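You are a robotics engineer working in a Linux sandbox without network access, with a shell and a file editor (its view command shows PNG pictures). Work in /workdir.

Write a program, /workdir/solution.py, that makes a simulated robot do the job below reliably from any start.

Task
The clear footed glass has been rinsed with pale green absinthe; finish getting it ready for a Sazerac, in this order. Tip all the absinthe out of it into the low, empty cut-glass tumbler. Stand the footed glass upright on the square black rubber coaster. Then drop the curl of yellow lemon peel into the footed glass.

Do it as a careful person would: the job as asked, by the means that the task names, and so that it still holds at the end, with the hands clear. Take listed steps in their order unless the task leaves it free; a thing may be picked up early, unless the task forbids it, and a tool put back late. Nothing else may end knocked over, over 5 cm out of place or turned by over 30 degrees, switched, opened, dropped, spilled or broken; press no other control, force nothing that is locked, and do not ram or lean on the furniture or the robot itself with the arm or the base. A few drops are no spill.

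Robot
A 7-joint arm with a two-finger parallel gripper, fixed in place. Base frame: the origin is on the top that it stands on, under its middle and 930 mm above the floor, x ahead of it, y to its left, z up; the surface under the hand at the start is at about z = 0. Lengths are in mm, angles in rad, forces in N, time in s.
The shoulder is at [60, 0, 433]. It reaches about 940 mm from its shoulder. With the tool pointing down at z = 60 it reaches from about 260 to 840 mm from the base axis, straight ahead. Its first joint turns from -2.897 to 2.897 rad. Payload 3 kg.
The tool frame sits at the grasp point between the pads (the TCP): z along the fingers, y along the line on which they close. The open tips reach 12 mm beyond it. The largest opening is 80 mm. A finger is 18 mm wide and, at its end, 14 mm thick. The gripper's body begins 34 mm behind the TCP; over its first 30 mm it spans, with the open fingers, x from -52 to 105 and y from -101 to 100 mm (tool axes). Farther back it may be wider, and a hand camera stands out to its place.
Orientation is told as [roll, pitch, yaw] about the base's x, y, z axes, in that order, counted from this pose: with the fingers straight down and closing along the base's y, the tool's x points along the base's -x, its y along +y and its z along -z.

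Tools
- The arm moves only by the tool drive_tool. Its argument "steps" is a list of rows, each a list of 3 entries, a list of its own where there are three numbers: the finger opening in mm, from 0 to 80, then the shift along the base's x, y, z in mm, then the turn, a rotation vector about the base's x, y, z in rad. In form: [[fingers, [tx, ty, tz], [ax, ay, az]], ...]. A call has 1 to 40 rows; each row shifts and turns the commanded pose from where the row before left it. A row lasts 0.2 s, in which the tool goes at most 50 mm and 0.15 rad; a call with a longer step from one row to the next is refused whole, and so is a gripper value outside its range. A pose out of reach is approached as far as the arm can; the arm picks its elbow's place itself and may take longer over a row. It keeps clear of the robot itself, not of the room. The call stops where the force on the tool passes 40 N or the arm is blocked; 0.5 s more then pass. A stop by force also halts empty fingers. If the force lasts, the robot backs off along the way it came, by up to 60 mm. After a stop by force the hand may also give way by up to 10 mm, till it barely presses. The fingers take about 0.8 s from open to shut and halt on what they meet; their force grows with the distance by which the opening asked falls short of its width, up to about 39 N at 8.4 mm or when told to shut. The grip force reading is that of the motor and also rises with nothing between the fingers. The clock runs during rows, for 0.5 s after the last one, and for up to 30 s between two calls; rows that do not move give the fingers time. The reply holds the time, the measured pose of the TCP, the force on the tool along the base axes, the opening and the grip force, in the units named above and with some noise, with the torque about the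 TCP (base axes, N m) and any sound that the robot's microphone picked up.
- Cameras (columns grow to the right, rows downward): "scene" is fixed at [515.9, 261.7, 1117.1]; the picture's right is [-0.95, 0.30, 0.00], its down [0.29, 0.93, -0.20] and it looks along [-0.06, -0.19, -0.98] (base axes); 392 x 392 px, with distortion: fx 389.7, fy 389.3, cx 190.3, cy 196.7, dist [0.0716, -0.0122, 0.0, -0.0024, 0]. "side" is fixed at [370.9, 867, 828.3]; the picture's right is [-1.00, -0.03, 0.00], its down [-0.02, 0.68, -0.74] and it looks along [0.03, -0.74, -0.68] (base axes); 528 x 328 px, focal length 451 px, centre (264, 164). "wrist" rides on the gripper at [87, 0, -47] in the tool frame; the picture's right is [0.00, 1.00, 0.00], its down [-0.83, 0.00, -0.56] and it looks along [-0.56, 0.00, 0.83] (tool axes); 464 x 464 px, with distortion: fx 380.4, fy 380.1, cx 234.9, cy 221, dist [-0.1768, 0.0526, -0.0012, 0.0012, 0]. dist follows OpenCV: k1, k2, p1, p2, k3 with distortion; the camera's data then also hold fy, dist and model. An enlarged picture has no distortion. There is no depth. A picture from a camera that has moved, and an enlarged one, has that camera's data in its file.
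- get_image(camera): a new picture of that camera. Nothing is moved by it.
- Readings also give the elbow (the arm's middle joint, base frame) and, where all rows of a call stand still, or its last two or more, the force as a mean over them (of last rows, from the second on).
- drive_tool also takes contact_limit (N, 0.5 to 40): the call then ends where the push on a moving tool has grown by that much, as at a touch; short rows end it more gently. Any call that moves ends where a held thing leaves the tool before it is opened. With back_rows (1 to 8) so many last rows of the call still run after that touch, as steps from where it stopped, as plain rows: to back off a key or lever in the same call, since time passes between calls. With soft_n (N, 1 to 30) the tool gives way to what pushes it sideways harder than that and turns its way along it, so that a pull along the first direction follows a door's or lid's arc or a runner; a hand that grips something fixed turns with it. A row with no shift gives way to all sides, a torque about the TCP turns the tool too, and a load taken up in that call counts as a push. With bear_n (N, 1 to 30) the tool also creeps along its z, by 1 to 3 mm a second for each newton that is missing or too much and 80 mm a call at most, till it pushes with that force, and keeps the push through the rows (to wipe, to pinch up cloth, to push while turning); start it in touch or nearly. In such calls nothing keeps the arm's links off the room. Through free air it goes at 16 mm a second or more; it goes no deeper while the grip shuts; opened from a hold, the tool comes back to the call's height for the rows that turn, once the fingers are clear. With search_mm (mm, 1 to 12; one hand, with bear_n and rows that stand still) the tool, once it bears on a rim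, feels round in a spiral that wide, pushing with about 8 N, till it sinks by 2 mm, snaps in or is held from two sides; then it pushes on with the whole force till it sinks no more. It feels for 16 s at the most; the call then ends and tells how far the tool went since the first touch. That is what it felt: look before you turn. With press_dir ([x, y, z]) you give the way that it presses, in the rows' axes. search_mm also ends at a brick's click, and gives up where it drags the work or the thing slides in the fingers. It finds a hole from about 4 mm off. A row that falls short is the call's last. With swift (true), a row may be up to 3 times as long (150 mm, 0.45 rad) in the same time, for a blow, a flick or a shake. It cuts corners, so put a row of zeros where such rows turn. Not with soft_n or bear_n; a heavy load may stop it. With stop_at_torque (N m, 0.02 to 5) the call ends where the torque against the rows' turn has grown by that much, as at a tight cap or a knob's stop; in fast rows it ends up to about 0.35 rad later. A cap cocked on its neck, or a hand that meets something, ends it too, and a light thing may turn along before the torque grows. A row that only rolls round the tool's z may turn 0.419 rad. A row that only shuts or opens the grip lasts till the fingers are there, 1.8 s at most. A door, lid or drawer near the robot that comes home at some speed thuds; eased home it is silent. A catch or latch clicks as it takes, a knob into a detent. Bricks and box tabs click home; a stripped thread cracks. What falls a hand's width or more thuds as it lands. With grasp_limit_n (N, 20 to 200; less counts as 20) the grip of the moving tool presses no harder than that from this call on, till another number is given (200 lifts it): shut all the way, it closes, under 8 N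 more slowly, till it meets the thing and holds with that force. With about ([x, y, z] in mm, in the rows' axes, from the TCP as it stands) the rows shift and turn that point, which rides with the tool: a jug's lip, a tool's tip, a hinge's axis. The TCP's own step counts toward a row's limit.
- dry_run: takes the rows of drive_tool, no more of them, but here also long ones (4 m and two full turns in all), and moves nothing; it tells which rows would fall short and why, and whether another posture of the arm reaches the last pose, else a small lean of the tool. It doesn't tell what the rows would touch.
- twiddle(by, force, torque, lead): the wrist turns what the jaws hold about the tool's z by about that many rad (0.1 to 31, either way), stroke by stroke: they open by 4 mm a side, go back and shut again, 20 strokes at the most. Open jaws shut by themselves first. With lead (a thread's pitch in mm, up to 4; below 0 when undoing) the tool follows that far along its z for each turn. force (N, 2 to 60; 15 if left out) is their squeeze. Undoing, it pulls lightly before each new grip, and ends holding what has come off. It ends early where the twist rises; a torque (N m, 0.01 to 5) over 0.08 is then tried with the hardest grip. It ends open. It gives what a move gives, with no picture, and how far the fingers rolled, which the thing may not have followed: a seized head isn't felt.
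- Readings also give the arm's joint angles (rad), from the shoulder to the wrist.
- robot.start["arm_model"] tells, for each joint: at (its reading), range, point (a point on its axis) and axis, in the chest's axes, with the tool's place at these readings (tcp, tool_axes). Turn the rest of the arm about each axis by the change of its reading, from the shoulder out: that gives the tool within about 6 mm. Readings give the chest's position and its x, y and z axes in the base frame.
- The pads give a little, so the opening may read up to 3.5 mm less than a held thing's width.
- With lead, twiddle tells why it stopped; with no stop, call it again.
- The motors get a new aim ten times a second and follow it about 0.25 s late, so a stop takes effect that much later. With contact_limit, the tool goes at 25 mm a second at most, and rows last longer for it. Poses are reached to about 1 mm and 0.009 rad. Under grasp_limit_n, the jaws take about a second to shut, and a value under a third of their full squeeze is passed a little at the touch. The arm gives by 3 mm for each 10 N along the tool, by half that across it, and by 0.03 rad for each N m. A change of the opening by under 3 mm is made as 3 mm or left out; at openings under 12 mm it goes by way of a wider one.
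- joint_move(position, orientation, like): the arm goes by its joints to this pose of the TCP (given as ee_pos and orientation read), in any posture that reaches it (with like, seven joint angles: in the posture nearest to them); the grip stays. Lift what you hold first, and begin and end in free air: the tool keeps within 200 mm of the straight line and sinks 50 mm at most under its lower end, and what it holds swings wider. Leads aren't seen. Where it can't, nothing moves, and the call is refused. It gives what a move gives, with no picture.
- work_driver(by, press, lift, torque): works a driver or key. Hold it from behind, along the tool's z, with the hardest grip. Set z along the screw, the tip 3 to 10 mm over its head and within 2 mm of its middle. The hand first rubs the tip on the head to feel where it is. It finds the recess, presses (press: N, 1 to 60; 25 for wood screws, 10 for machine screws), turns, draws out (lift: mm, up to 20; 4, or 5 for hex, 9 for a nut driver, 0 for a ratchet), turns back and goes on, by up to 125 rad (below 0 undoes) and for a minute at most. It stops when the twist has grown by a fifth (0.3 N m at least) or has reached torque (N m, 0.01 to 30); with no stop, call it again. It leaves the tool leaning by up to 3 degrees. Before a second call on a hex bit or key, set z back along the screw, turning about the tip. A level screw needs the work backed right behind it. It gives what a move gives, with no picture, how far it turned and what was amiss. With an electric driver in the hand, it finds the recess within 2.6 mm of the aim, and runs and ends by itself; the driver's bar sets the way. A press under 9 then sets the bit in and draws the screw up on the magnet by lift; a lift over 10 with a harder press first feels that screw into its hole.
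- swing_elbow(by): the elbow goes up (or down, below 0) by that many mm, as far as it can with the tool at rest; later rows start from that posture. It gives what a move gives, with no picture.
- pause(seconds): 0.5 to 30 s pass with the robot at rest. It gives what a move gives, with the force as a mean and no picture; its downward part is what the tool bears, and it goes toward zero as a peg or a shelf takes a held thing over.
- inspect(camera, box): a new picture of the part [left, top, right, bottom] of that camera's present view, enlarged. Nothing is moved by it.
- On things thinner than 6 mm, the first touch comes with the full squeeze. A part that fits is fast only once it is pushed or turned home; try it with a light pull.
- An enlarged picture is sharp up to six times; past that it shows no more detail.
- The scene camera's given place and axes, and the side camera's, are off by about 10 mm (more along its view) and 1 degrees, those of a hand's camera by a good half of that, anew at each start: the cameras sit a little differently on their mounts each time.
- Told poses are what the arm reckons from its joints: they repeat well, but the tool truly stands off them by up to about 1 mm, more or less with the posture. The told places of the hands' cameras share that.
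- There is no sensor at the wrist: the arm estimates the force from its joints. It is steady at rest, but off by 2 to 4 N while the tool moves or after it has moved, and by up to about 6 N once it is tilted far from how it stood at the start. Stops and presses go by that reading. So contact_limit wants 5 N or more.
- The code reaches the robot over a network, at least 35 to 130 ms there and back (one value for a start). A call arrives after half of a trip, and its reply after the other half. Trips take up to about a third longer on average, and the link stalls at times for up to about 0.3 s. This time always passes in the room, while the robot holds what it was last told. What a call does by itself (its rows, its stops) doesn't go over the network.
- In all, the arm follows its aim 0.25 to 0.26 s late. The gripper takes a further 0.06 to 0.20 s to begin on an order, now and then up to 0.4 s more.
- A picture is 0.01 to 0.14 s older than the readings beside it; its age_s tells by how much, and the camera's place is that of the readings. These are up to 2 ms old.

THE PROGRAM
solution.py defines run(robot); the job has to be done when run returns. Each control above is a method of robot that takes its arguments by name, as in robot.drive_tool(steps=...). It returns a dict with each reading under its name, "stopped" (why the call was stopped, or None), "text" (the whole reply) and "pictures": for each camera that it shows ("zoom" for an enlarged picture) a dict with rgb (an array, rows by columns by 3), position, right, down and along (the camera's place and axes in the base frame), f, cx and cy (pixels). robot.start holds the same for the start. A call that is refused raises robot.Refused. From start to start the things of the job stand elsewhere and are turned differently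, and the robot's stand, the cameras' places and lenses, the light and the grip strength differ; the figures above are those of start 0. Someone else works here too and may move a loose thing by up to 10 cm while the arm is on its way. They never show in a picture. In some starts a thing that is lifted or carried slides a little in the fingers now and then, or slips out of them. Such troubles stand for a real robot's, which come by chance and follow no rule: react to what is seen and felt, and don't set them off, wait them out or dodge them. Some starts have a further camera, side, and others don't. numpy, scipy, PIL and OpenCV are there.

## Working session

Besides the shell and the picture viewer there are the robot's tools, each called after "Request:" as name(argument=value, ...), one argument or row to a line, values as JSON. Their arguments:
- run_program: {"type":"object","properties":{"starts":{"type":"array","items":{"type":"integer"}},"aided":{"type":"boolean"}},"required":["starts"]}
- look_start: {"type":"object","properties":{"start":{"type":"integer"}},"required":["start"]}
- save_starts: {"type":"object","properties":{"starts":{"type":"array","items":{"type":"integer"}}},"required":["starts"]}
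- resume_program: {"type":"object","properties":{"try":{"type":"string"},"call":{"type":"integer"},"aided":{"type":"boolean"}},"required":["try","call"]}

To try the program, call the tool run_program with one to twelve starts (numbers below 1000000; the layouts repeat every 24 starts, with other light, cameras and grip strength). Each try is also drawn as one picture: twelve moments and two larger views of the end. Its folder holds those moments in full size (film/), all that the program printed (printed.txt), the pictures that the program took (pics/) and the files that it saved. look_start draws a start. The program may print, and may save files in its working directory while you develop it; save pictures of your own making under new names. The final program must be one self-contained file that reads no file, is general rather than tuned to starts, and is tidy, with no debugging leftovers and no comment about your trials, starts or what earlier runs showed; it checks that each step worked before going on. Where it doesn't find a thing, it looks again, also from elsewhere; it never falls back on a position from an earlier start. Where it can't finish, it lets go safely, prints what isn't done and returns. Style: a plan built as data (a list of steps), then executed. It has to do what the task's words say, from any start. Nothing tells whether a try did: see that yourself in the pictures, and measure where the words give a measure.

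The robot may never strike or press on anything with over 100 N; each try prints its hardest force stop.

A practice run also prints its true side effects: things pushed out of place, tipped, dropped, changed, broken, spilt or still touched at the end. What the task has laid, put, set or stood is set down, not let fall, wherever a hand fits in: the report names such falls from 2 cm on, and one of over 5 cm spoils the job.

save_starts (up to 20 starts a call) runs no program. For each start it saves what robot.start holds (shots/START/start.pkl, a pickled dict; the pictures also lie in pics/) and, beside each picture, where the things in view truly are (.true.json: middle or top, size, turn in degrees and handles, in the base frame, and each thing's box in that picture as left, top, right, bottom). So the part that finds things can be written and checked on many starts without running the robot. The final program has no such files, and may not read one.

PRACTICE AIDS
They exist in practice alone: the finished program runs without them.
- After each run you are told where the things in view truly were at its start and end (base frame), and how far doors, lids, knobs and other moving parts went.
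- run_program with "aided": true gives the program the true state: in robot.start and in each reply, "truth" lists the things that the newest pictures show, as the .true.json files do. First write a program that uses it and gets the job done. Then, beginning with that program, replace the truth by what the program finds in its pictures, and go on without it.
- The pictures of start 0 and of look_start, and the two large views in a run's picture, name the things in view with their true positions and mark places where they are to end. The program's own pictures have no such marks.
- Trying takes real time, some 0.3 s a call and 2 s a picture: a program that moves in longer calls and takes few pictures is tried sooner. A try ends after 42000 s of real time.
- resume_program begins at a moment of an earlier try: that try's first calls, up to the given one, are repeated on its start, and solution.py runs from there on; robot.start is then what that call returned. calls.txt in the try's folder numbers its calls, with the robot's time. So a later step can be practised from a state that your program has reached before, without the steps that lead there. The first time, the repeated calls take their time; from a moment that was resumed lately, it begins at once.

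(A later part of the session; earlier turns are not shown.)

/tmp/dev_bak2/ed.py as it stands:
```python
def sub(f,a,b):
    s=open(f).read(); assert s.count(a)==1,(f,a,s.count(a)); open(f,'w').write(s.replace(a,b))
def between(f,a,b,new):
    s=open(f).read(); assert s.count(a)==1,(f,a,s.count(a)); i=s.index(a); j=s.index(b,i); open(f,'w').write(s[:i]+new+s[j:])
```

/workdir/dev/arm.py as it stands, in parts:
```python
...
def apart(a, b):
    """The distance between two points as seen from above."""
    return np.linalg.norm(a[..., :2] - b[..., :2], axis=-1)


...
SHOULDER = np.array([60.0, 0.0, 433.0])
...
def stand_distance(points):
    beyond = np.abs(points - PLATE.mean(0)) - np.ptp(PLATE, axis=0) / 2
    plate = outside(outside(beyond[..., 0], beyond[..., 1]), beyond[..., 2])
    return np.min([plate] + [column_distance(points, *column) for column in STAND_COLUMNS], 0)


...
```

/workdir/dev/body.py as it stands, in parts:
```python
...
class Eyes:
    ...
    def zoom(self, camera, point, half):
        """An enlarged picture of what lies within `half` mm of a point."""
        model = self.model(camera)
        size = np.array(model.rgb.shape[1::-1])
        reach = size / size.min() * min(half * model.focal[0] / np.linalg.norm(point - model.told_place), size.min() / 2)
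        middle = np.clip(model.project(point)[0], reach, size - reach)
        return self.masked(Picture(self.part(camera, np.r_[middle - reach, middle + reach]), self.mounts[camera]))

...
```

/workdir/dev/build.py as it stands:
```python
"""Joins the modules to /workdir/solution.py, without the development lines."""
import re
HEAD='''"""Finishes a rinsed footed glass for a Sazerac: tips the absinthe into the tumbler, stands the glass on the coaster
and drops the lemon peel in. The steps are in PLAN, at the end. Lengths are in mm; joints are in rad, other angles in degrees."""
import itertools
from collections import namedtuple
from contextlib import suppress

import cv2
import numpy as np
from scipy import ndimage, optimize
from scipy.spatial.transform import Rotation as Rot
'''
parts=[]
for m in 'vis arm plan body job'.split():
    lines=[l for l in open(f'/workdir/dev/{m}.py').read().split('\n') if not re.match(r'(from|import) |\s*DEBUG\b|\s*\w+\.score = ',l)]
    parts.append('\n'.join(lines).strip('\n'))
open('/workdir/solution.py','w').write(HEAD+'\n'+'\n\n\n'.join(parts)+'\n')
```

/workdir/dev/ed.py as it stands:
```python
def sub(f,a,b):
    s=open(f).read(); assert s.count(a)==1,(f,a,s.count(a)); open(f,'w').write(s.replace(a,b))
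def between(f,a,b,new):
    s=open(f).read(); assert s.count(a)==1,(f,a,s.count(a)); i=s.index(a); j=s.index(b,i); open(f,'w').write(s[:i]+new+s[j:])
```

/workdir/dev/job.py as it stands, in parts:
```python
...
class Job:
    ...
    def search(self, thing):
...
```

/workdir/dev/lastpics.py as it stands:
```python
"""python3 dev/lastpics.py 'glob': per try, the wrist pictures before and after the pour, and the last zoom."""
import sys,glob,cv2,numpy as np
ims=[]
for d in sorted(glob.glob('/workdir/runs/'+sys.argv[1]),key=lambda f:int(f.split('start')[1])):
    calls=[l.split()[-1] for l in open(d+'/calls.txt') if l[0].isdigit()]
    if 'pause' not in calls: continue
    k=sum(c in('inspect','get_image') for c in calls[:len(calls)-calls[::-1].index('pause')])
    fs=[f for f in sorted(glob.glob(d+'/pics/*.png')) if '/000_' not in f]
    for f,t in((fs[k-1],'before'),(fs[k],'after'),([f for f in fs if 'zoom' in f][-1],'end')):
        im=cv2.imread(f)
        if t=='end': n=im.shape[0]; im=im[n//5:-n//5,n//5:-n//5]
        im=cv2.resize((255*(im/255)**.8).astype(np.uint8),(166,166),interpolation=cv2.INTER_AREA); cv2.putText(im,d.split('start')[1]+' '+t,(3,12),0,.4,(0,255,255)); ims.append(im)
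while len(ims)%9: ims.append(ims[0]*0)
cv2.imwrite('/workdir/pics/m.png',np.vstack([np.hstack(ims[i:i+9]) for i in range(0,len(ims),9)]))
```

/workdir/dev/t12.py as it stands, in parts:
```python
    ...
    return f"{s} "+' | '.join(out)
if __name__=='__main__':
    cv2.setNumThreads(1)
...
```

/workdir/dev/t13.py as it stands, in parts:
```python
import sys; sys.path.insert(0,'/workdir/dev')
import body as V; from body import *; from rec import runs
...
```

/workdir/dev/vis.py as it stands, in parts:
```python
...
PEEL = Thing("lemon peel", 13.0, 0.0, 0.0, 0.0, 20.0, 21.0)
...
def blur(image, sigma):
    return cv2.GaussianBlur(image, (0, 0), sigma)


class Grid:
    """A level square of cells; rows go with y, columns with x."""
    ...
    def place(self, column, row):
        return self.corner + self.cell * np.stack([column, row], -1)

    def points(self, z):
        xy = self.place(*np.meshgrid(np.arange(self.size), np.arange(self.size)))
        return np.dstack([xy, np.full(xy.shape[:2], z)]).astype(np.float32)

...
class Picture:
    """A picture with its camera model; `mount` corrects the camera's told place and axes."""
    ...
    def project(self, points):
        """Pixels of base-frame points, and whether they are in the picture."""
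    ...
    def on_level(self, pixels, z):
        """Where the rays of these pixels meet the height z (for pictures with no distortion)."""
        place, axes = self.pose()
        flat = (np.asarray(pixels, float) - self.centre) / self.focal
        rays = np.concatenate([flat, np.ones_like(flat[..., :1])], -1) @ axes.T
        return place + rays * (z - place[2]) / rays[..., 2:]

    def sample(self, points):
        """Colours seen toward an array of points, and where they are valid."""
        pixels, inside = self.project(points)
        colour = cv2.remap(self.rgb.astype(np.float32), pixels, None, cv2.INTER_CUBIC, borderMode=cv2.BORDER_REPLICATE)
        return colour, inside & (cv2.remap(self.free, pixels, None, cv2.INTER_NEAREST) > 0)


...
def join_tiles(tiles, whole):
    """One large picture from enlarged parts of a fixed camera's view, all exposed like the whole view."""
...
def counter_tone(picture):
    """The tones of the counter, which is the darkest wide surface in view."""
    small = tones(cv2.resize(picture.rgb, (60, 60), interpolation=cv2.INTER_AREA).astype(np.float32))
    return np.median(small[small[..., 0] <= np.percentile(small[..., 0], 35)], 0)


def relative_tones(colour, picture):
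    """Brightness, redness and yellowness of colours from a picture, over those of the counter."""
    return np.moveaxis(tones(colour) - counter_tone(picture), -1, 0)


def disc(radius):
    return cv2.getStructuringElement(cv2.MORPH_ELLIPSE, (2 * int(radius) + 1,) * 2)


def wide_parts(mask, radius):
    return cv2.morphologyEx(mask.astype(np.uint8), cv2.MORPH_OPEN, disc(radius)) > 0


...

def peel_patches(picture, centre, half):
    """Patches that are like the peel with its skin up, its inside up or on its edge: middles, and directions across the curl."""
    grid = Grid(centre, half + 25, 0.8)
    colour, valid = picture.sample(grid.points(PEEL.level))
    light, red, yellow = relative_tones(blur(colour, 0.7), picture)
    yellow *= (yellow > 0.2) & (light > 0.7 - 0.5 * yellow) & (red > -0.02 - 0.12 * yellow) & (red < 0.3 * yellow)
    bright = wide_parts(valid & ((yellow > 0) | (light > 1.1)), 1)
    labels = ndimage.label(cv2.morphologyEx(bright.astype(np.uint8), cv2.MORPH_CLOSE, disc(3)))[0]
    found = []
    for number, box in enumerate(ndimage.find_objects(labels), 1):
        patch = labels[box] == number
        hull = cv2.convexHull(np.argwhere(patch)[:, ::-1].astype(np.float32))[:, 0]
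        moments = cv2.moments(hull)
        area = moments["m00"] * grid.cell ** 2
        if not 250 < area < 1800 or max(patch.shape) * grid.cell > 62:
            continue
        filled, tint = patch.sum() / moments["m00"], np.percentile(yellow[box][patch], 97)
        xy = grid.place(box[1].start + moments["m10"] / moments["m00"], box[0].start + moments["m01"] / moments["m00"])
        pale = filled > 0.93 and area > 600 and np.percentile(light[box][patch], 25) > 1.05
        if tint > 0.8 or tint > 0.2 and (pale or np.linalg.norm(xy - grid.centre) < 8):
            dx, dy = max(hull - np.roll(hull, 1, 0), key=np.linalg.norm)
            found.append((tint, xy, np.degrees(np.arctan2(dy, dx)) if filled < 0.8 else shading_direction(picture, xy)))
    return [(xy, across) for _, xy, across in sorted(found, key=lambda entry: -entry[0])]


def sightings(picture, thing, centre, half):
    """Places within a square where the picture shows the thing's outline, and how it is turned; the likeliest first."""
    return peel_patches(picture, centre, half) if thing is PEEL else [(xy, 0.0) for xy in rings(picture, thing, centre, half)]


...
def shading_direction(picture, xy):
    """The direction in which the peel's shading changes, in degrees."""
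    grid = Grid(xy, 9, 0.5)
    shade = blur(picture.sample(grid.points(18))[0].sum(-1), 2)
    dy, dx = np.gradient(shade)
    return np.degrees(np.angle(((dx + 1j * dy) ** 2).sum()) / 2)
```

View /workdir/pics/m.png

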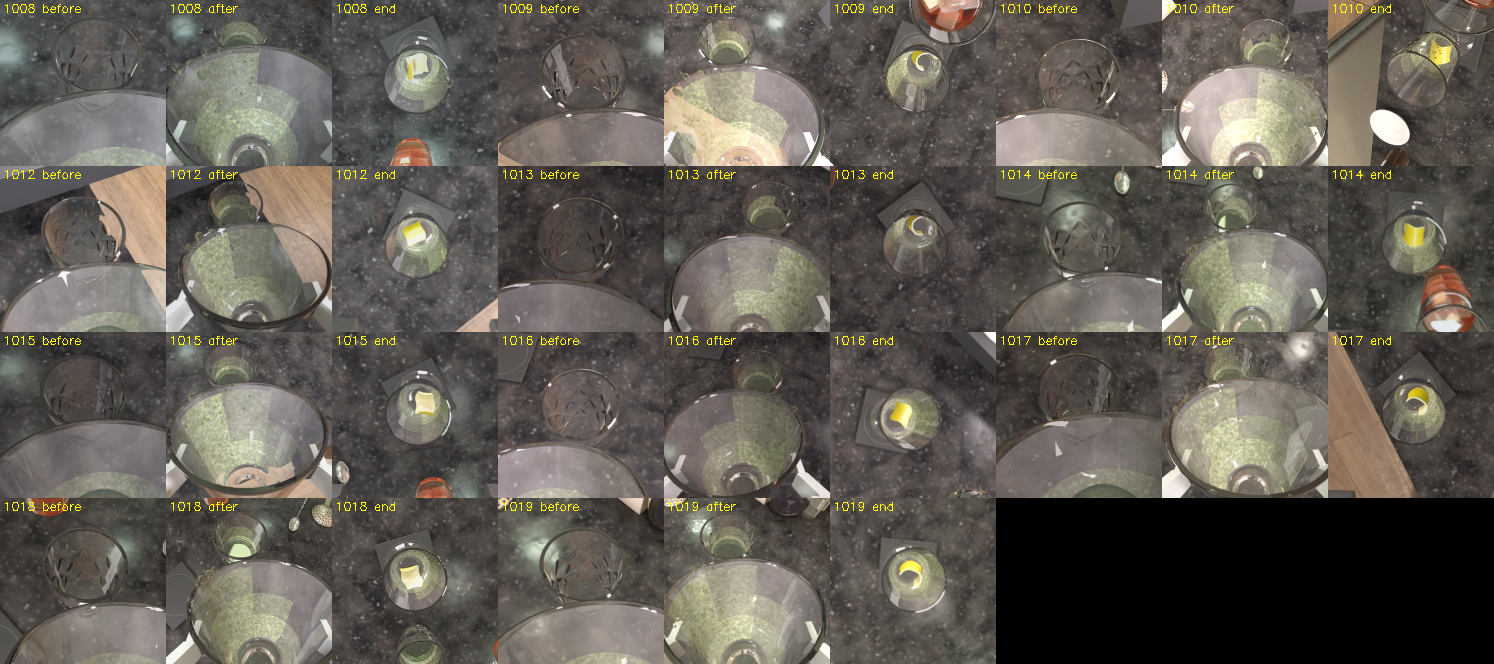

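Request:
run_program(
  starts=[1020,1021,1022,1023,1024,1025,1026,1027,1028,1029,1030,1031],
)

```text
start 1020: the program ran to its end; ended at 168 s after 112 calls; force stops 0; side effects: none; picture: runs/021_start1020/film.png
truly, at the start (base frame, mm): footed glass middle [536.0, 135.0, 58.0], turned 102.0 degrees; cut-glass tumbler middle [733.0, 184.0, 42.0], turned -113.0 degrees; rubber coaster middle [478.0, -43.0, 2.0], turned -134.0 degrees; lemon peel middle [169.0, 200.0, 13.0]; ice cube middle [388.0, 319.0, 105.0], turned 38.0 degrees; ice cube middle [396.0, 300.0, 91.0], turned -65.0 degrees; ice cube middle [406.0, 329.0, 90.0], turned 27.0 degrees; mixing glass middle [387.0, 320.0, 75.0], turned 0.0 degrees
truly, at the end (base frame, mm): footed glass middle [480.0, -44.0, 62.0], turned 116.0 degrees; cut-glass tumbler middle [733.0, 184.0, 42.0], turned -113.0 degrees; rubber coaster middle [478.0, -43.0, 2.0], turned -134.0 degrees; lemon peel middle [484.0, -35.0, 53.0]
truly, parts that move: gift box lid turns from 0 (shut) to 170 (open) degrees: -0 at the start, -0 to -0 on the way, -0 at the end

start 1021: the program ran to its end; ended at 204 s after 199 calls; force stops 0; side effects: none; picture: runs/021_start1021/film.png
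truly, at the start (base frame, mm): footed glass middle [330.0, 557.0, 58.0], turned 51.0 degrees; cut-glass tumbler middle [244.0, 426.0, 42.0], turned -107.0 degrees; rubber coaster middle [198.0, 263.0, 2.0], turned -176.0 degrees; lemon peel middle [517.0, 446.0, 13.0]; ice cube middle [489.0, 165.0, 105.0], turned -97.0 degrees; ice cube middle [482.0, 145.0, 90.0], turned -108.0 degrees; mixing glass middle [490.0, 165.0, 75.0], turned -135.0 degrees
truly, at the end (base frame, mm): footed glass middle [196.0, 263.0, 62.0], turned 108.0 degrees; cut-glass tumbler middle [244.0, 426.0, 42.0], turned -107.0 degrees; rubber coaster middle [198.0, 263.0, 2.0], turned -176.0 degrees; lemon peel middle [200.0, 257.0, 57.0]; ice cube middle [469.0, 172.0, 91.0], turned 160.0 degrees; ice cube middle [489.0, 165.0, 105.0], turned -97.0 degrees; ice cube middle [482.0, 145.0, 90.0], turned -108.0 degrees; mixing glass middle [490.0, 165.0, 75.0], turned -135.0 degrees
truly, parts that move: top left bar cupboard drawer slides from 0 (shut) to 455 (open) mm: 0 at the start, 0 to 0 on the way, 0 at the end; atomiser button slides from 0 (shut) to 4 (open) mm: -0 at the start, -0 to -0 on the way, -0 at the end
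Setback in the step 'drop the lemon peel into the footed glass': the lemon peel isn't where it was.

start 1022: the program ran to its end; ended at 165 s after 113 calls; force stops 0; side effects: none; picture: runs/021_start1022/film.png
truly, at the start (base frame, mm): footed glass middle [419.0, 10.0, 58.0], turned -66.0 degrees; cut-glass tumbler middle [603.0, 30.0, 42.0], turned -138.0 degrees; rubber coaster middle [383.0, 384.0, 2.0], turned -99.0 degrees; lemon peel middle [169.0, 200.0, 13.0]; ice cube middle [388.0, 488.0, 105.0], turned 38.0 degrees; ice cube middle [396.0, 469.0, 91.0], turned -65.0 degrees; ice cube middle [406.0, 498.0, 90.0], turned 27.0 degrees; mixing glass middle [387.0, 489.0, 75.0], turned 0.0 degrees; soda bottle cap middle [-117.0, 507.0, 270.0], turned 0.0 degrees
truly, at the end (base frame, mm): footed glass middle [382.0, 385.0, 62.0], turned 33.0 degrees; cut-glass tumbler middle [603.0, 30.0, 42.0], turned -138.0 degrees; rubber coaster middle [383.0, 384.0, 2.0], turned -99.0 degrees; lemon peel middle [376.0, 372.0, 55.0]; ice cube middle [388.0, 488.0, 105.0], turned 38.0 degrees; ice cube middle [406.0, 498.0, 90.0], turned 27.0 degrees; mixing glass middle [387.0, 489.0, 75.0], turned 0.0 degrees; bar spoon middle [586.0, 468.0, 8.0], turned -95.0 degrees
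truly, parts that move: top left bar cupboard drawer slides from 0 (shut) to 455 (open) mm: 0 at the start, 0 to 0 on the way, 0 at the end; second left bar cupboard drawer slides from 0 (shut) to 455 (open) mm: 0 at the start, 0 to 0 on the way, 0 at the end

start 1023: the program ran to its end; ended at 174 s after 118 calls; force stops 0; side effects: none; picture: runs/021_start1023/film.png
truly, at the start (base frame, mm): footed glass middle [317.0, -127.0, 58.0], turned -103.0 degrees; cut-glass tumbler middle [383.0, -504.0, 42.0], turned 74.0 degrees; rubber coaster middle [443.0, 38.0, 2.0], turned 94.0 degrees; lemon peel middle [226.0, -13.0, 13.0]; soda bottle cap middle [256.0, 308.0, 270.0], turned -45.0 degrees; ice cube middle [600.0, -62.0, 105.0], turned -7.0 degrees; atomiser cap middle [356.0, 305.0, 111.0], turned -45.0 degrees; atomiser button middle [356.0, 305.0, 113.0], slid to -0.0 (shut 0.0, open 4.0); ice cube middle [592.0, -82.0, 91.0], turned -110.0 degrees; ice cube middle [620.0, -68.0, 90.0], turned -18.0 degrees; mixing glass middle [600.0, -61.0, 75.0], turned -45.0 degrees; soda water bottle middle [256.0, 308.0, 140.0], turned -45.0 degrees
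truly, at the end (base frame, mm): footed glass middle [442.0, 36.0, 62.0], turned -110.0 degrees; cut-glass tumbler middle [383.0, -504.0, 42.0], turned 74.0 degrees; rubber coaster middle [443.0, 38.0, 2.0], turned 94.0 degrees; lemon peel middle [434.0, 27.0, 57.0]; soda bottle cap middle [256.0, 308.0, 270.0], turned -45.0 degrees; ice cube middle [600.0, -62.0, 105.0], turned -7.0 degrees; atomiser cap middle [356.0, 305.0, 111.0], turned -45.0 degrees; atomiser button middle [356.0, 305.0, 113.0], slid to -0.0 (shut 0.0, open 4.0); ice cube middle [592.0, -82.0, 91.0], turned -110.0 degrees; ice cube middle [620.0, -68.0, 90.0], turned -18.0 degrees; mixing glass middle [600.0, -61.0, 75.0], turned -45.0 degrees; soda water bottle middle [256.0, 308.0, 140.0], turned -45.0 degrees; absinthe atomiser middle [356.0, 305.0, 53.0], turned -45.0 degrees; small white dish middle [427.0, 264.0, 10.0], turned -45.0 degrees
truly, parts that move: atomiser button slides from 0 (shut) to 4 (open) mm: -0 at the start, -0 to -0 on the way, -0 at the end; top left bar cupboard drawer slides from 0 (shut) to 455 (open) mm: 0 at the start, 0 to 0 on the way, 0 at the end; second left bar cupboard drawer slides from 0 (shut) to 455 (open) mm: 0 at the start, 0 to 0 on the way, 0 at the end; right bar cupboard drawer slides from 0 (shut) to 455 (open) mm: 0 at the start, 0 to 0 on the way, 0 at the end

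start 1024: the program ran to its end; ended at 176 s after 112 calls; force stops 0; side effects: none; picture: runs/021_start1024/film.png
truly, at the start (base frame, mm): footed glass middle [260.0, -212.0, 58.0], turned 52.0 degrees; cut-glass tumbler middle [465.0, -383.0, 42.0], turned 34.0 degrees; rubber coaster middle [379.0, 67.0, 2.0], turned 65.0 degrees; lemon peel middle [261.0, 22.0, 13.0]; ice cube middle [543.0, -18.0, 91.0], turned -110.0 degrees; ice cube middle [550.0, 2.0, 105.0], turned -7.0 degrees
truly, at the end (base frame, mm): footed glass middle [378.0, 73.0, 62.0], turned -87.0 degrees; cut-glass tumbler middle [465.0, -383.0, 42.0], turned 34.0 degrees; rubber coaster middle [379.0, 67.0, 2.0], turned 65.0 degrees; lemon peel middle [377.0, 77.0, 56.0]; ice cube middle [550.0, 2.0, 105.0], turned -7.0 degrees; ice cube middle [543.0, -18.0, 91.0], turned -110.0 degrees; ice cube middle [570.0, -4.0, 90.0], turned -18.0 degrees; mixing glass middle [550.0, 3.0, 75.0], turned -45.0 degrees; soda bottle cap middle [206.0, 372.0, 270.0], turned -45.0 degrees; atomiser cap middle [306.0, 369.0, 111.0], turned -45.0 degrees; atomiser button middle [306.0, 369.0, 113.0], slid to -0.0 (shut 0.0, open 4.0); soda water bottle middle [206.0, 372.0, 140.0], turned -45.0 degrees; small white dish middle [377.0, 328.0, 10.0], turned -45.0 degrees
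truly, parts that move: atomiser button slides from 0 (shut) to 4 (open) mm: -0 at the start, -0 to -0 on the way, -0 at the end; top left bar cupboard drawer slides from 0 (shut) to 455 (open) mm: 0 at the start, 0 to 0 on the way, 0 at the end; second left bar cupboard drawer slides from 0 (shut) to 455 (open) mm: 0 at the start, 0 to 0 on the way, 0 at the end

start 1025: the program ran to its end; ended at 176 s after 113 calls; force stops 0; side effects: none; picture: runs/021_start1025/film.png
truly, at the start (base frame, mm): footed glass middle [305.0, -240.0, 58.0], turned -117.0 degrees; cut-glass tumbler middle [558.0, -401.0, 42.0], turned -119.0 degrees; rubber coaster middle [443.0, -140.0, 2.0], turned 178.0 degrees; lemon peel middle [191.0, 22.0, 13.0]
truly, at the end (base frame, mm): footed glass middle [443.0, -141.0, 62.0], turned 125.0 degrees; cut-glass tumbler middle [558.0, -401.0, 42.0], turned -119.0 degrees; rubber coaster middle [443.0, -140.0, 2.0], turned 179.0 degrees; lemon peel middle [454.0, -138.0, 54.0]; ice cube middle [521.0, -10.0, 91.0], turned -110.0 degrees; ice cube middle [528.0, 9.0, 105.0], turned -7.0 degrees; ice cube middle [548.0, 3.0, 90.0], turned -18.0 degrees; mixing glass middle [528.0, 11.0, 75.0], turned -45.0 degrees
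truly, parts that move: gift box lid turns from 0 (shut) to 170 (open) degrees: -0 at the start, -0 to -0 on the way, -0 at the end

start 1026: the program ran to its end; ended at 174 s after 114 calls; force stops 0; side effects: none; picture: runs/021_start1026/film.png
truly, at the start (base frame, mm): footed glass middle [474.0, 172.0, 58.0], turned 109.0 degrees; cut-glass tumbler middle [556.0, 41.0, 42.0], turned 132.0 degrees; rubber coaster middle [349.0, 320.0, 2.0], turned 29.0 degrees; lemon peel middle [219.0, 200.0, 13.0]; atomiser cap middle [105.0, 517.0, 111.0], turned 0.0 degrees; atomiser button middle [105.0, 517.0, 113.0], slid to -0.0 (shut 0.0, open 4.0); soda water bottle middle [32.0, 449.0, 140.0], turned 0.0 degrees; absinthe atomiser middle [105.0, 517.0, 53.0], turned 0.0 degrees; small white dish middle [184.0, 539.0, 10.0], turned 0.0 degrees
truly, at the end (base frame, mm): footed glass middle [347.0, 320.0, 62.0], turned 141.0 degrees; cut-glass tumbler middle [556.0, 41.0, 42.0], turned 132.0 degrees; rubber coaster middle [349.0, 320.0, 2.0], turned 29.0 degrees; lemon peel middle [356.0, 321.0, 58.0]; ice cube middle [537.0, 430.0, 105.0], turned 38.0 degrees; ice cube middle [545.0, 411.0, 91.0], turned -65.0 degrees; ice cube middle [555.0, 440.0, 90.0], turned 27.0 degrees; mixing glass middle [536.0, 431.0, 75.0], turned 0.0 degrees; atomiser cap middle [105.0, 517.0, 111.0], turned 0.0 degrees; atomiser button middle [105.0, 517.0, 113.0], slid to -0.0 (shut 0.0, open 4.0); soda water bottle middle [32.0, 449.0, 140.0], turned 0.0 degrees
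truly, parts that move: atomiser button slides from 0 (shut) to 4 (open) mm: -0 at the start, -0 to -0 on the way, -0 at the end

start 1027: the program ran to its end; ended at 170 s after 126 calls; force stops 0; side effects: none; picture: runs/021_start1027/film.png
truly, at the start (base frame, mm): footed glass middle [378.0, 175.0, 58.0], turned 9.0 degrees; cut-glass tumbler middle [531.0, 90.0, 42.0], turned -91.0 degrees; rubber coaster middle [273.0, 344.0, 2.0], turned 117.0 degrees; lemon peel middle [169.0, 200.0, 13.0]; ice cube middle [388.0, 473.0, 105.0], turned 38.0 degrees; ice cube middle [396.0, 454.0, 91.0], turned -65.0 degrees; ice cube middle [406.0, 483.0, 90.0], turned 27.0 degrees; mixing glass middle [387.0, 474.0, 75.0], turned 0.0 degrees
truly, at the end (base frame, mm): footed glass middle [275.0, 343.0, 62.0], turned 36.0 degrees; cut-glass tumbler middle [531.0, 90.0, 42.0], turned -91.0 degrees; rubber coaster middle [273.0, 344.0, 2.0], turned 117.0 degrees; lemon peel middle [283.0, 341.0, 54.0]; ice cube middle [388.0, 473.0, 105.0], turned 38.0 degrees; ice cube middle [396.0, 454.0, 91.0], turned -65.0 degrees; ice cube middle [406.0, 483.0, 90.0], turned 27.0 degrees; mixing glass middle [387.0, 474.0, 75.0], turned 0.0 degrees; soda bottle cap middle [-117.0, 492.0, 270.0], turned 0.0 degrees

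start 1028: the program ran to its end; ended at 172 s after 113 calls; force stops 0; side effects: none; picture: runs/021_start1028/film.png
truly, at the start (base frame, mm): footed glass middle [200.0, -327.0, 58.0], turned 48.0 degrees; cut-glass tumbler middle [366.0, -334.0, 42.0], turned -71.0 degrees; rubber coaster middle [521.0, -208.0, 2.0], turned 59.0 degrees; lemon peel middle [226.0, 57.0, 13.0]; ice cube middle [421.0, -69.0, 91.0], turned -110.0 degrees; ice cube middle [429.0, -49.0, 105.0], turned -7.0 degrees; ice cube middle [449.0, -55.0, 90.0], turned -18.0 degrees; mixing glass middle [429.0, -48.0, 75.0], turned -45.0 degrees
truly, at the end (base frame, mm): footed glass middle [527.0, -211.0, 62.0], turned 103.0 degrees; cut-glass tumbler middle [366.0, -334.0, 42.0], turned -71.0 degrees; rubber coaster middle [521.0, -208.0, 2.0], turned 59.0 degrees; lemon peel middle [519.0, -207.0, 53.0]; ice cube middle [429.0, -49.0, 105.0], turned -7.0 degrees; ice cube middle [421.0, -69.0, 91.0], turned -110.0 degrees; ice cube middle [449.0, -55.0, 90.0], turned -18.0 degrees; mixing glass middle [429.0, -48.0, 75.0], turned -45.0 degrees
truly, parts that move: atomiser button slides from 0 (shut) to 4 (open) mm: -0 at the start, -0 to -0 on the way, -0 at the end; top left bar cupboard drawer slides from 0 (shut) to 455 (open) mm: 0 at the start, 0 to 0 on the way, 0 at the end; right bar cupboard drawer slides from 0 (shut) to 455 (open) mm: 0 at the start, 0 to 0 on the way, 0 at the end; second left bar cupboard drawer slides from 0 (shut) to 455 (open) mm: 0 at the start, 0 to 0 on the way, 0 at the end; gift box lid turns from 0 (shut) to 170 (open) degrees: -0 at the start, -0 to -0 on the way, -0 at the end

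start 1029: the program ran to its end; ended at 208 s after 131 calls; force stops 0; side effects: none; picture: runs/021_start1029/film.png
truly, at the start (base frame, mm): footed glass middle [422.0, 103.0, 58.0], turned 31.0 degrees; cut-glass tumbler middle [782.0, 177.0, 42.0], turned 80.0 degrees; rubber coaster middle [590.0, 116.0, 2.0], turned -109.0 degrees; lemon peel middle [169.0, 200.0, 13.0]; ice cube middle [475.0, 430.0, 105.0], turned 38.0 degrees; ice cube middle [483.0, 411.0, 91.0], turned -65.0 degrees; ice cube middle [493.0, 440.0, 90.0], turned 27.0 degrees; mixing glass middle [474.0, 431.0, 75.0], turned 0.0 degrees; bar spoon middle [586.0, 468.0, 8.0], turned -95.0 degrees; julep strainer middle [644.0, 479.0, 11.0], turned -4.0 degrees
truly, at the end (base frame, mm): footed glass middle [591.0, 117.0, 62.0], turned 64.0 degrees; cut-glass tumbler middle [782.0, 177.0, 42.0], turned 80.0 degrees; rubber coaster middle [590.0, 116.0, 2.0], turned -109.0 degrees; lemon peel middle [591.0, 129.0, 53.0]; ice cube middle [475.0, 430.0, 105.0], turned 38.0 degrees
truly, parts that move: top left bar cupboard drawer slides from 0 (shut) to 455 (open) mm: 0 at the start, 0 to 0 on the way, 0 at the end; gift box lid turns from 0 (shut) to 170 (open) degrees: -0 at the start, -0 to -0 on the way, -0 at the end; second left bar cupboard drawer slides from 0 (shut) to 455 (open) mm: 0 at the start, 0 to 0 on the way, 0 at the end
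Setback in the step 'tip the absinthe into the tumbler': the footed glass has slid in the fingers.

start 1030: the program ran to its end; ended at 329 s after 295 calls; force stops 0; side effects: none; picture: runs/021_start1030/film.png
truly, at the start (base frame, mm): footed glass middle [398.0, -46.0, 58.0], turned -21.0 degrees; cut-glass tumbler middle [593.0, 224.0, 42.0], turned 2.0 degrees; rubber coaster middle [325.0, 107.0, 2.0], turned 123.0 degrees; lemon peel middle [219.0, 200.0, 13.0]
truly, at the end (base frame, mm): footed glass middle [326.0, 106.0, 62.0], turned 14.0 degrees; cut-glass tumbler middle [593.0, 224.0, 42.0], turned 2.0 degrees; rubber coaster middle [325.0, 107.0, 2.0], turned 124.0 degrees; lemon peel middle [331.0, 112.0, 53.0]; ice cube middle [438.0, 297.0, 105.0], turned 38.0 degrees; ice cube middle [446.0, 278.0, 91.0], turned -65.0 degrees; ice cube middle [456.0, 307.0, 90.0], turned 27.0 degrees; mixing glass middle [437.0, 298.0, 75.0], turned 0.0 degrees
truly, parts that move: atomiser button slides from 0 (shut) to 4 (open) mm: -0 at the start, -0 to -0 on the way, -0 at the end; gift box lid turns from 0 (shut) to 170 (open) degrees: -0 at the start, -0 to -0 on the way, -0 at the end
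Setback in the step 'find the things': the lemon peel can't be found.

start 1031: the program ran to its end; ended at 163 s after 108 calls; force stops 0; side effects: none; picture: runs/021_start1031/film.png
truly, at the start (base frame, mm): footed glass middle [426.0, 619.0, 58.0], turned 78.0 degrees; cut-glass tumbler middle [186.0, 337.0, 42.0], turned 83.0 degrees; rubber coaster middle [322.0, 499.0, 2.0], turned 32.0 degrees; lemon peel middle [517.0, 446.0, 13.0]; ice cube middle [433.0, 221.0, 105.0], turned -97.0 degrees; ice cube middle [427.0, 201.0, 90.0], turned -108.0 degrees; ice cube middle [413.0, 228.0, 91.0], turned 160.0 degrees; mixing glass middle [434.0, 221.0, 75.0], turned -135.0 degrees
truly, at the end (base frame, mm): footed glass middle [321.0, 499.0, 62.0], turned 38.0 degrees; cut-glass tumbler middle [186.0, 337.0, 42.0], turned 83.0 degrees; rubber coaster middle [322.0, 499.0, 2.0], turned 32.0 degrees; lemon peel middle [325.0, 491.0, 53.0]; ice cube middle [433.0, 221.0, 105.0], turned -97.0 degrees; ice cube middle [413.0, 228.0, 91.0], turned 160.0 degrees; ice cube middle [427.0, 201.0, 90.0], turned -108.0 degrees; mixing glass middle [434.0, 221.0, 75.0], turned -135.0 degrees
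truly, parts that move: atomiser button slides from 0 (shut) to 4 (open) mm: -0 at the start, -0 to -0 on the way, -0 at the end; top left bar cupboard drawer slides from 0 (shut) to 455 (open) mm: 0 at the start, 0 to 0 on the way, 0 at the end; second left bar cupboard drawer slides from 0 (shut) to 455 (open) mm: 0 at the start, 0 to 0 on the way, 0 at the end; right bar cupboard drawer slides from 0 (shut) to 455 (open) mm: 0 at the start, 0 to 0 on the way, 0 at the end
```

```bash
cd /workdir; cat > dev/t14.py <<'E'
"""Peel detector on the saved pictures of unaided tries: run, x, y."""
import sys,glob,json; sys.path.insert(0,'/workdir/dev')
from body import *
np.set_printoptions(precision=2,suppress=True,linewidth=170)
def load(d):
    for f in sorted(glob.glob(f'/workdir/runs/{d}/pics/*zoom.png')):
        j=json.load(open(f[:-3]+'json')); yield int(f.split('/')[-1][:3]),Picture(dict(j,rgb=cv2.imread(f)[...,::-1].copy()),np.zeros(6))
if __name__=='__main__':
  ims=[]
  for d,P in(('021_start1021',(517,446)),('021_start1030',(219,200)),('021_start1027',(169,200))):
    P=np.array(P,float); n=0
    for i,p in load(d):
        if not p.project(np.r_[P,13]+[[15,15,0],[-15,-15,0],[15,-15,0],[-15,15,0]])[1].all(): continue
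        col=p.sample(Grid(P,41,0.5).points(13))[0]; t=relative_tones(blur(col,1),p); m=t[2]>0.5*np.percentile(t[2],99.5)
        F=[f for f in peel_patches(p,P+[40,0],100) if apart(f[0],P)<25]
        n+=1
        if n>9: break
        print(d[-4:],i,'scene' if p.told_place[2]>900 else 'wrist','hit' if F else 'MISS','tones',np.median(t[:,m],1),'y97 %.2f'%np.percentile(t[2][m],97),'counter',counter_tone(p))
        im=col.clip(0,255).astype(np.uint8); cv2.putText(im,f"{d[-4:]} {i} {'hit' if F else 'MISS'}",(2,12),0,.45,(0,255,255)); ims.append(im)
  while len(ims)%9: ims.append(ims[0]*0)
  cv2.imwrite('/workdir/pics/m.png',np.vstack([np.hstack(ims[i:i+9]) for i in range(0,len(ims),9)])[...,::-1])
E
python3 dev/t14.py
```

```text
1021 4 scene hit tones [ 0.84 -0.    0.68] y97 1.18 counter [4.3  0.05 0.05]
1021 39 scene hit tones [ 0.84 -0.    0.69] y97 1.18 counter [4.3  0.05 0.05]
1021 62 scene hit tones [ 0.84 -0.01  0.68] y97 1.18 counter [4.3  0.05 0.05]
1021 85 scene hit tones [ 0.84 -0.    0.68] y97 1.18 counter [4.3  0.05 0.05]
1021 115 wrist hit tones [0.7  0.02 0.9 ] y97 1.39 counter [4.36 0.02 0.02]
1021 121 wrist hit tones [ 0.86 -0.02  0.67] y97 1.00 counter [4.32 0.03 0.03]
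1021 173 scene hit tones [ 0.8  -0.    0.65] y97 1.13 counter [4.35 0.05 0.05]
1021 179 wrist MISS tones [ 0.72 -0.02  0.56] y97 0.88 counter [4.52 0.02 0.03]
1021 185 wrist hit tones [ 0.79 -0.02  0.6 ] y97 0.88 counter [4.4  0.02 0.02]
1030 4 scene hit tones [ 0.88 -0.05  0.73] y97 1.09 counter [4.3 0.1 0.1]
1030 47 scene hit tones [ 0.91 -0.05  0.69] y97 0.90 counter [4.32 0.09 0.08]
1030 64 scene hit tones [ 0.9  -0.05  0.69] y97 0.90 counter [4.32 0.09 0.08]
1030 87 scene hit tones [ 0.88 -0.05  0.69] y97 0.90 counter [4.35 0.09 0.08]
1030 112 wrist MISS tones [ 0.69 -0.02  0.73] y97 1.13 counter [4.43 0.1  0.06]
1030 124 wrist MISS tones [ 0.86 -0.06  0.59] y97 0.87 counter [4.38 0.1  0.08]
1030 170 scene hit tones [ 0.89 -0.03  0.82] y97 1.09 counter [4.28 0.09 0.08]
1030 189 wrist hit tones [ 0.93 -0.06  0.58] y97 0.85 counter [4.33 0.1  0.08]
1030 196 wrist hit tones [0.43 0.05 1.34] y97 2.11 counter [4.31 0.1  0.08]
1027 58 wrist hit tones [0.86 0.03 1.24] y97 1.92 counter [3.99 0.07 0.04]
1027 104 wrist hit tones [0.84 0.04 1.23] y97 1.91 counter [4.08 0.07 0.04]
1027 105 scene hit tones [0.87 0.03 1.2 ] y97 1.84 counter [4.09 0.09 0.03]
1027 111 wrist hit tones [0.98 0.02 1.16] y97 1.81 counter [3.9  0.07 0.04]
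1027 114 wrist hit tones [0.97 0.03 1.25] y97 1.82 counter [3.9  0.08 0.05]
1027 142 wrist MISS tones [0.01 0.02 0.02] y97 0.04 counter [3.96 0.07 0.04]
1027 146 wrist MISS tones [0.19 0.02 0.06] y97 0.07 counter [4.01 0.07 0.04]
```

View /workdir/pics/m.png

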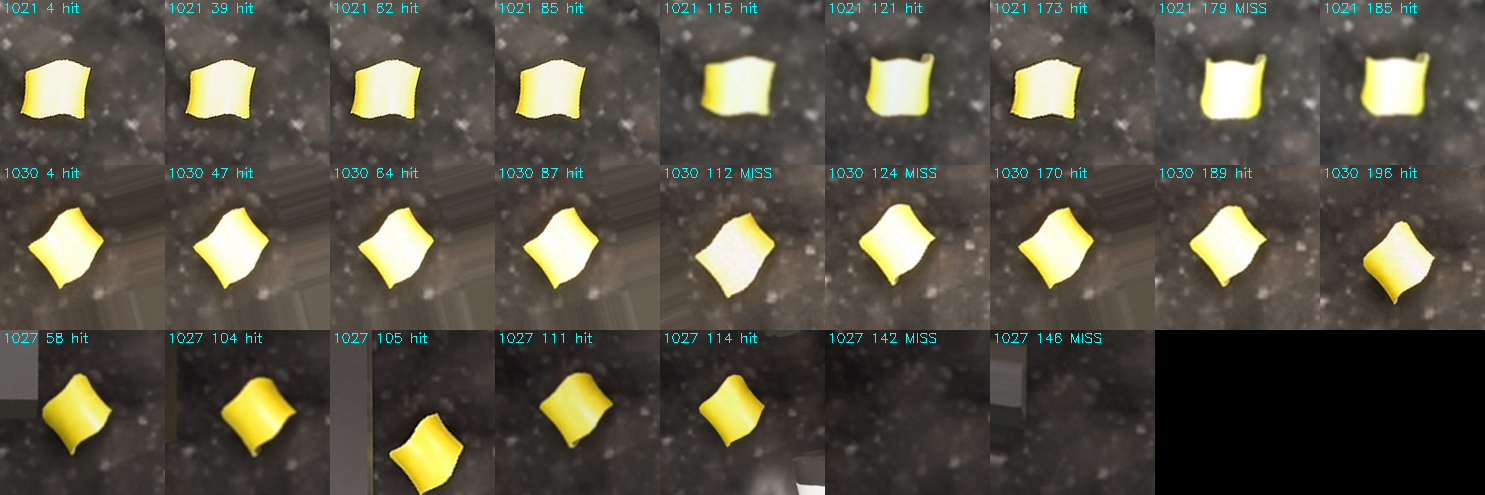

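```bash
cd /workdir; cat > dev/t15.py <<'E'
"""Peel detector over the saved pictures of all tries, up to the pour: misses and false hits, for variants."""
import sys,glob,json,pickle,os,inspect; sys.path.insert(0,'/workdir/dev')
import vis; from body import *
from multiprocessing import Pool
np.set_printoptions(precision=2,suppress=True,linewidth=170)
import re
LAY={}
for f in glob.glob('/workdir/runs/0[12]*/log.txt'):
    m=re.search(r'P=\[(-?\d+), (-?\d+), 13',open(f).read())
    if m: LAY[int(f.split('start')[1].split('/')[0])%24]=np.array([float(m[1]),float(m[2])])
def variant(*subs):
    s=inspect.getsource(vis.peel_patches)
    for a,b in subs: assert a in s,a; s=s.replace(a,b)
    g=dict(vars(vis)); exec(s,g); return g['peel_patches']
VAR=eval(sys.argv[2]) if len(sys.argv)>2 else [[]]
def one(d):
    s=int(d.split('start')[1]); P=LAY[s%24]; fs=[f for f in sorted(glob.glob(d+'/pics/*.png')) if '/000_' not in f]
    calls=[l.split()[-1] for l in open(d+'/calls.txt') if l[0].isdigit()]
    k=sum(c in('inspect','get_image') for c in calls[:calls.index('pause') if 'pause' in calls else 60])
    raw=lambda f:dict(json.load(open(f[:-3]+'json')),rgb=cv2.imread(f)[...,::-1].copy())
    ov=join_tiles([raw(f) for f in fs[1:17]],Picture(raw(fs[0]),np.zeros(6))); mid=ov.on_level(ov.centre,0)[:2]
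    Z=[(f.split('/')[-1][:3],Picture(raw(f),np.zeros(6))) for f in fs[17:k] if 'zoom' in f]; Z=[(i,p) for i,p in Z if p.told_place[2]<900 and p.told_axes[2,2]<-.75]
    res=[]
    for v in VAR:
        det=variant(*v); o=[]
        F=[xy for xy,_ in det(ov,mid,620) if stand_distance(np.r_[xy,80])>-10 and apart(xy,SHOULDER)<950]
        if not any(apart(xy,P)<32 for xy in F): o.append('sMISS')
        o+=[f"sFP{j}{xy.round()}" for j,xy in enumerate(F) if apart(xy,P)>=32]
        for i,p in Z:
            c=p.on_level(np.array(p.rgb.shape[:2])/2,13)[:2]+11; F=[xy for xy,_ in det(p,c,170)]
            if apart(c,P)<120 and p.project(np.r_[P,13]+[[35,35,0],[-35,-35,0],[35,-35,0],[-35,35,0]])[1].all() and not any(apart(xy,P)<20 for xy in F): o.append(f'w{i}MISS')
            o+=[f"w{i}FP{xy.round()}" for xy in F if apart(xy,P)>=20]
        res.append(' '.join(o))
    return d.split('/')[-1],res
if __name__=='__main__':
    cv2.setNumThreads(1)
    ds=list({int(d.split('start')[1]):d for g in sys.argv[1].split() for d in sorted(glob.glob('/workdir/runs/'+g))}.values())
    with Pool(2) as p:
        for d,res in p.map(one,ds):
            if any(res): print(d,' || '.join(r[:130] for r in res))
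    print(len(ds),'tries')
E
time python3 dev/t15.py '01[1-9]* 02*' '[[],[("light > 1.1","light > 0.9"),("tint > 0.8","tint > 0.6")]]'
```

```text
014_start11  || sFP1[ 851. -382.]
014_start12 sMISS sFP0[181. 230.] || sMISS sFP0[181. 230.]
017_start43 sMISS w081FP[184. 186.] || w081FP[184. 186.]
018_start1012  || sMISS
021_start1021 sMISS || 
021_start1022  || sFP1[927. 384.]
021_start1030 sMISS w124MISS || 
56 tries
real	1m15.023s
user	2m17.622s
sys	0m7.064s
```

```bash
cd /workdir; python3 - <<'E'
import sys; sys.path.insert(0,'dev')
from ed import *
between('dev/vis.py','def peel_patches(','def sightings(','''def patches(masks):
    """The connected parts of the masks, with specks dropped and narrow gaps closed: the box of each, and its cells in that."""
    for mask in masks:
        labels = ndimage.label(cv2.morphologyEx(wide_parts(mask, 1).astype(np.uint8), cv2.MORPH_CLOSE, disc(3)))[0]
        yield from ((box, labels[box] == number) for number, box in enumerate(ndimage.find_objects(labels), 1))


def peel_patches(picture, centre, half):
    """Patches like the peel, be it overexposed, inside up or on its edge: their middles, and directions across the curl."""
    grid = Grid(centre, half + 25, 0.8)
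    colour, valid = picture.sample(grid.points(PEEL.level))
    light, red, yellow = relative_tones(blur(colour, 0.7), picture)
    yellow *= (yellow > 0.2) & (light > 0.7 - 0.5 * yellow) & (red > -0.02 - 0.12 * yellow) & (red < 0.3 * yellow)
    found = []
    for box, patch in patches(valid & ((yellow > 0) | (light > white)) for white in (0.9, 1.15)):
        hull = cv2.convexHull(np.argwhere(patch)[:, ::-1].astype(np.float32))[:, 0]
        moments = cv2.moments(hull)
        area = moments["m00"] * grid.cell ** 2
        if not 250 < area < 1800 or max(patch.shape) * grid.cell > 62:
            continue
        xy = grid.place(box[1].start + moments["m10"] / moments["m00"], box[0].start + moments["m01"] / moments["m00"])
        filled, tint = patch.sum() / moments["m00"], np.percentile(yellow[box][patch], 97)
        pale = filled > 0.93 and area > 600 and np.percentile(light[box][patch], 25) > 0.95
        expected = np.linalg.norm(xy - grid.centre) < 8
        if tint > (0.2 if pale or expected else 0.6) and all(np.linalg.norm(xy - other) > 20 for _, other, _ in found):
            dx, dy = max(hull - np.roll(hull, 1, 0), key=np.linalg.norm)
            found.append((tint, xy, np.degrees(np.arctan2(dy, dx)) if filled < 0.8 else shading_direction(picture, xy)))
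    return [(xy, across) for _, xy, across in sorted(found, key=lambda entry: -entry[0])]


''')
E
python3 dev/t15.py '01[1-9]* 02*'; python3 dev/t8.py '01[67]*' | sed -E 's/ (EMPTY|held|NONE|garn)[0-9./]+//g' | cut -c1-230; python3 dev/t14.py | cut -c1-22 | tr '\n' ';'
```

```text
014_start11 sFP1[ 851. -382.]
014_start12 sMISS sFP0[181. 230.]
017_start43 w081FP[184. 186.]
021_start1022 sFP1[927. 384.]
56 tries
35 s1@96 w1@97 w1@95 w2@96 w1@94 w1@90 w1@102 w2@97 s1@99 w1@93 w1@101 s1@96 w1@103 w1@97 w1@99 s1@95 w1@102 FP w28:[ 965. -444.]
35 s1@96 w1@97 w3@97 w1@94 w1@91 w1@120 w2@119 w3@120 FP w125:[ 486. -228.]
38 s1@139 w1@141 w5@140 w2@135 w1@140 w1@137 w1@56 s2@48 w0@22 w0@53 w0@48 s2@46 w0@44
38 s1@139 w1@141 w1@138 w1@145 w4@126 w4@126 w4@125 FP w124:[579. 749.]
40 s1@97 w1@97 w3@107 w1@96 w4@88 s1@98 w2@100 w2@97 w2@99 s1@98 w1@96 s1@97 w1@97 w1@88 w3@44 w3@46 s1@48 w1@40 w1@34 FP w101:[305.  94.]
43 s0@143 w1@143 w3@139 w1@142 w2@141 w1@136 w1@145 w3@77 s6@41 w2@73 s3@73 w2@73 w2@73 w2@74 w3@50 w2@49 s3@50 w3@50 w3@50 w3@90 w2@88 w3@88
43 s0@143 w1@141 w2@137 w2@138 w1@145 w1@79 s151MISS w1@84 w1@122 FP w168:[402. 564.] FP w168:[350. 473.]
44 w2@95 w1@87 s2@93 w2@93 w2@92 w2@26 w1@24 w1@8
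45 s2@141 w1@144 s1@140 w1@142 w1@139 w1@179 s2@63 w1@128 w1@52
46 s1@139 w0@144 w4@134 w3@139 s1@140 w1@142 w1@147 w101MISS w0@7 w2@4 w2@94 w1@4 s1@5 w1@4 w3@94 w0@10 w2@5 w2@93 w2@3 s1@4 w1@5 w2@94 w1@9 w1@6 FP s2:[1081.  383.]
1021 4 scene hit tones;1021 39 scene hit tone;1021 62 scene hit tone;1021 85 scene hit tone;1021 115 wrist hit ton;1021 121 wrist hit ton;1021 173 scene hit ton;1021 179 wrist hit ton;1021 185 wrist hit ton;1030 4 scene hit tones;1030 47 scene hit tone;1030 64 scene hit tone;1030 87 scene hit tone;1030 112 wrist hit ton;1030 124 wrist hit ton;1030 170 scene hit ton;1030 189 wrist hit ton;1030 196 wrist hit ton;1027 58 wrist hit tone;1027 104 wrist hit ton;1027 105 scene hit ton;1027 111 wrist hit ton;1027 114 wrist hit ton;1027 142 wrist MISS to;1027 146 wrist MISS to;
```

```bash
cd /workdir; python3 dev/build.py; python3 -c "import ast;ast.parse(open('solution.py').read())"; python3 dev/lastpics.py '021*'
```

```text
(no output)
```

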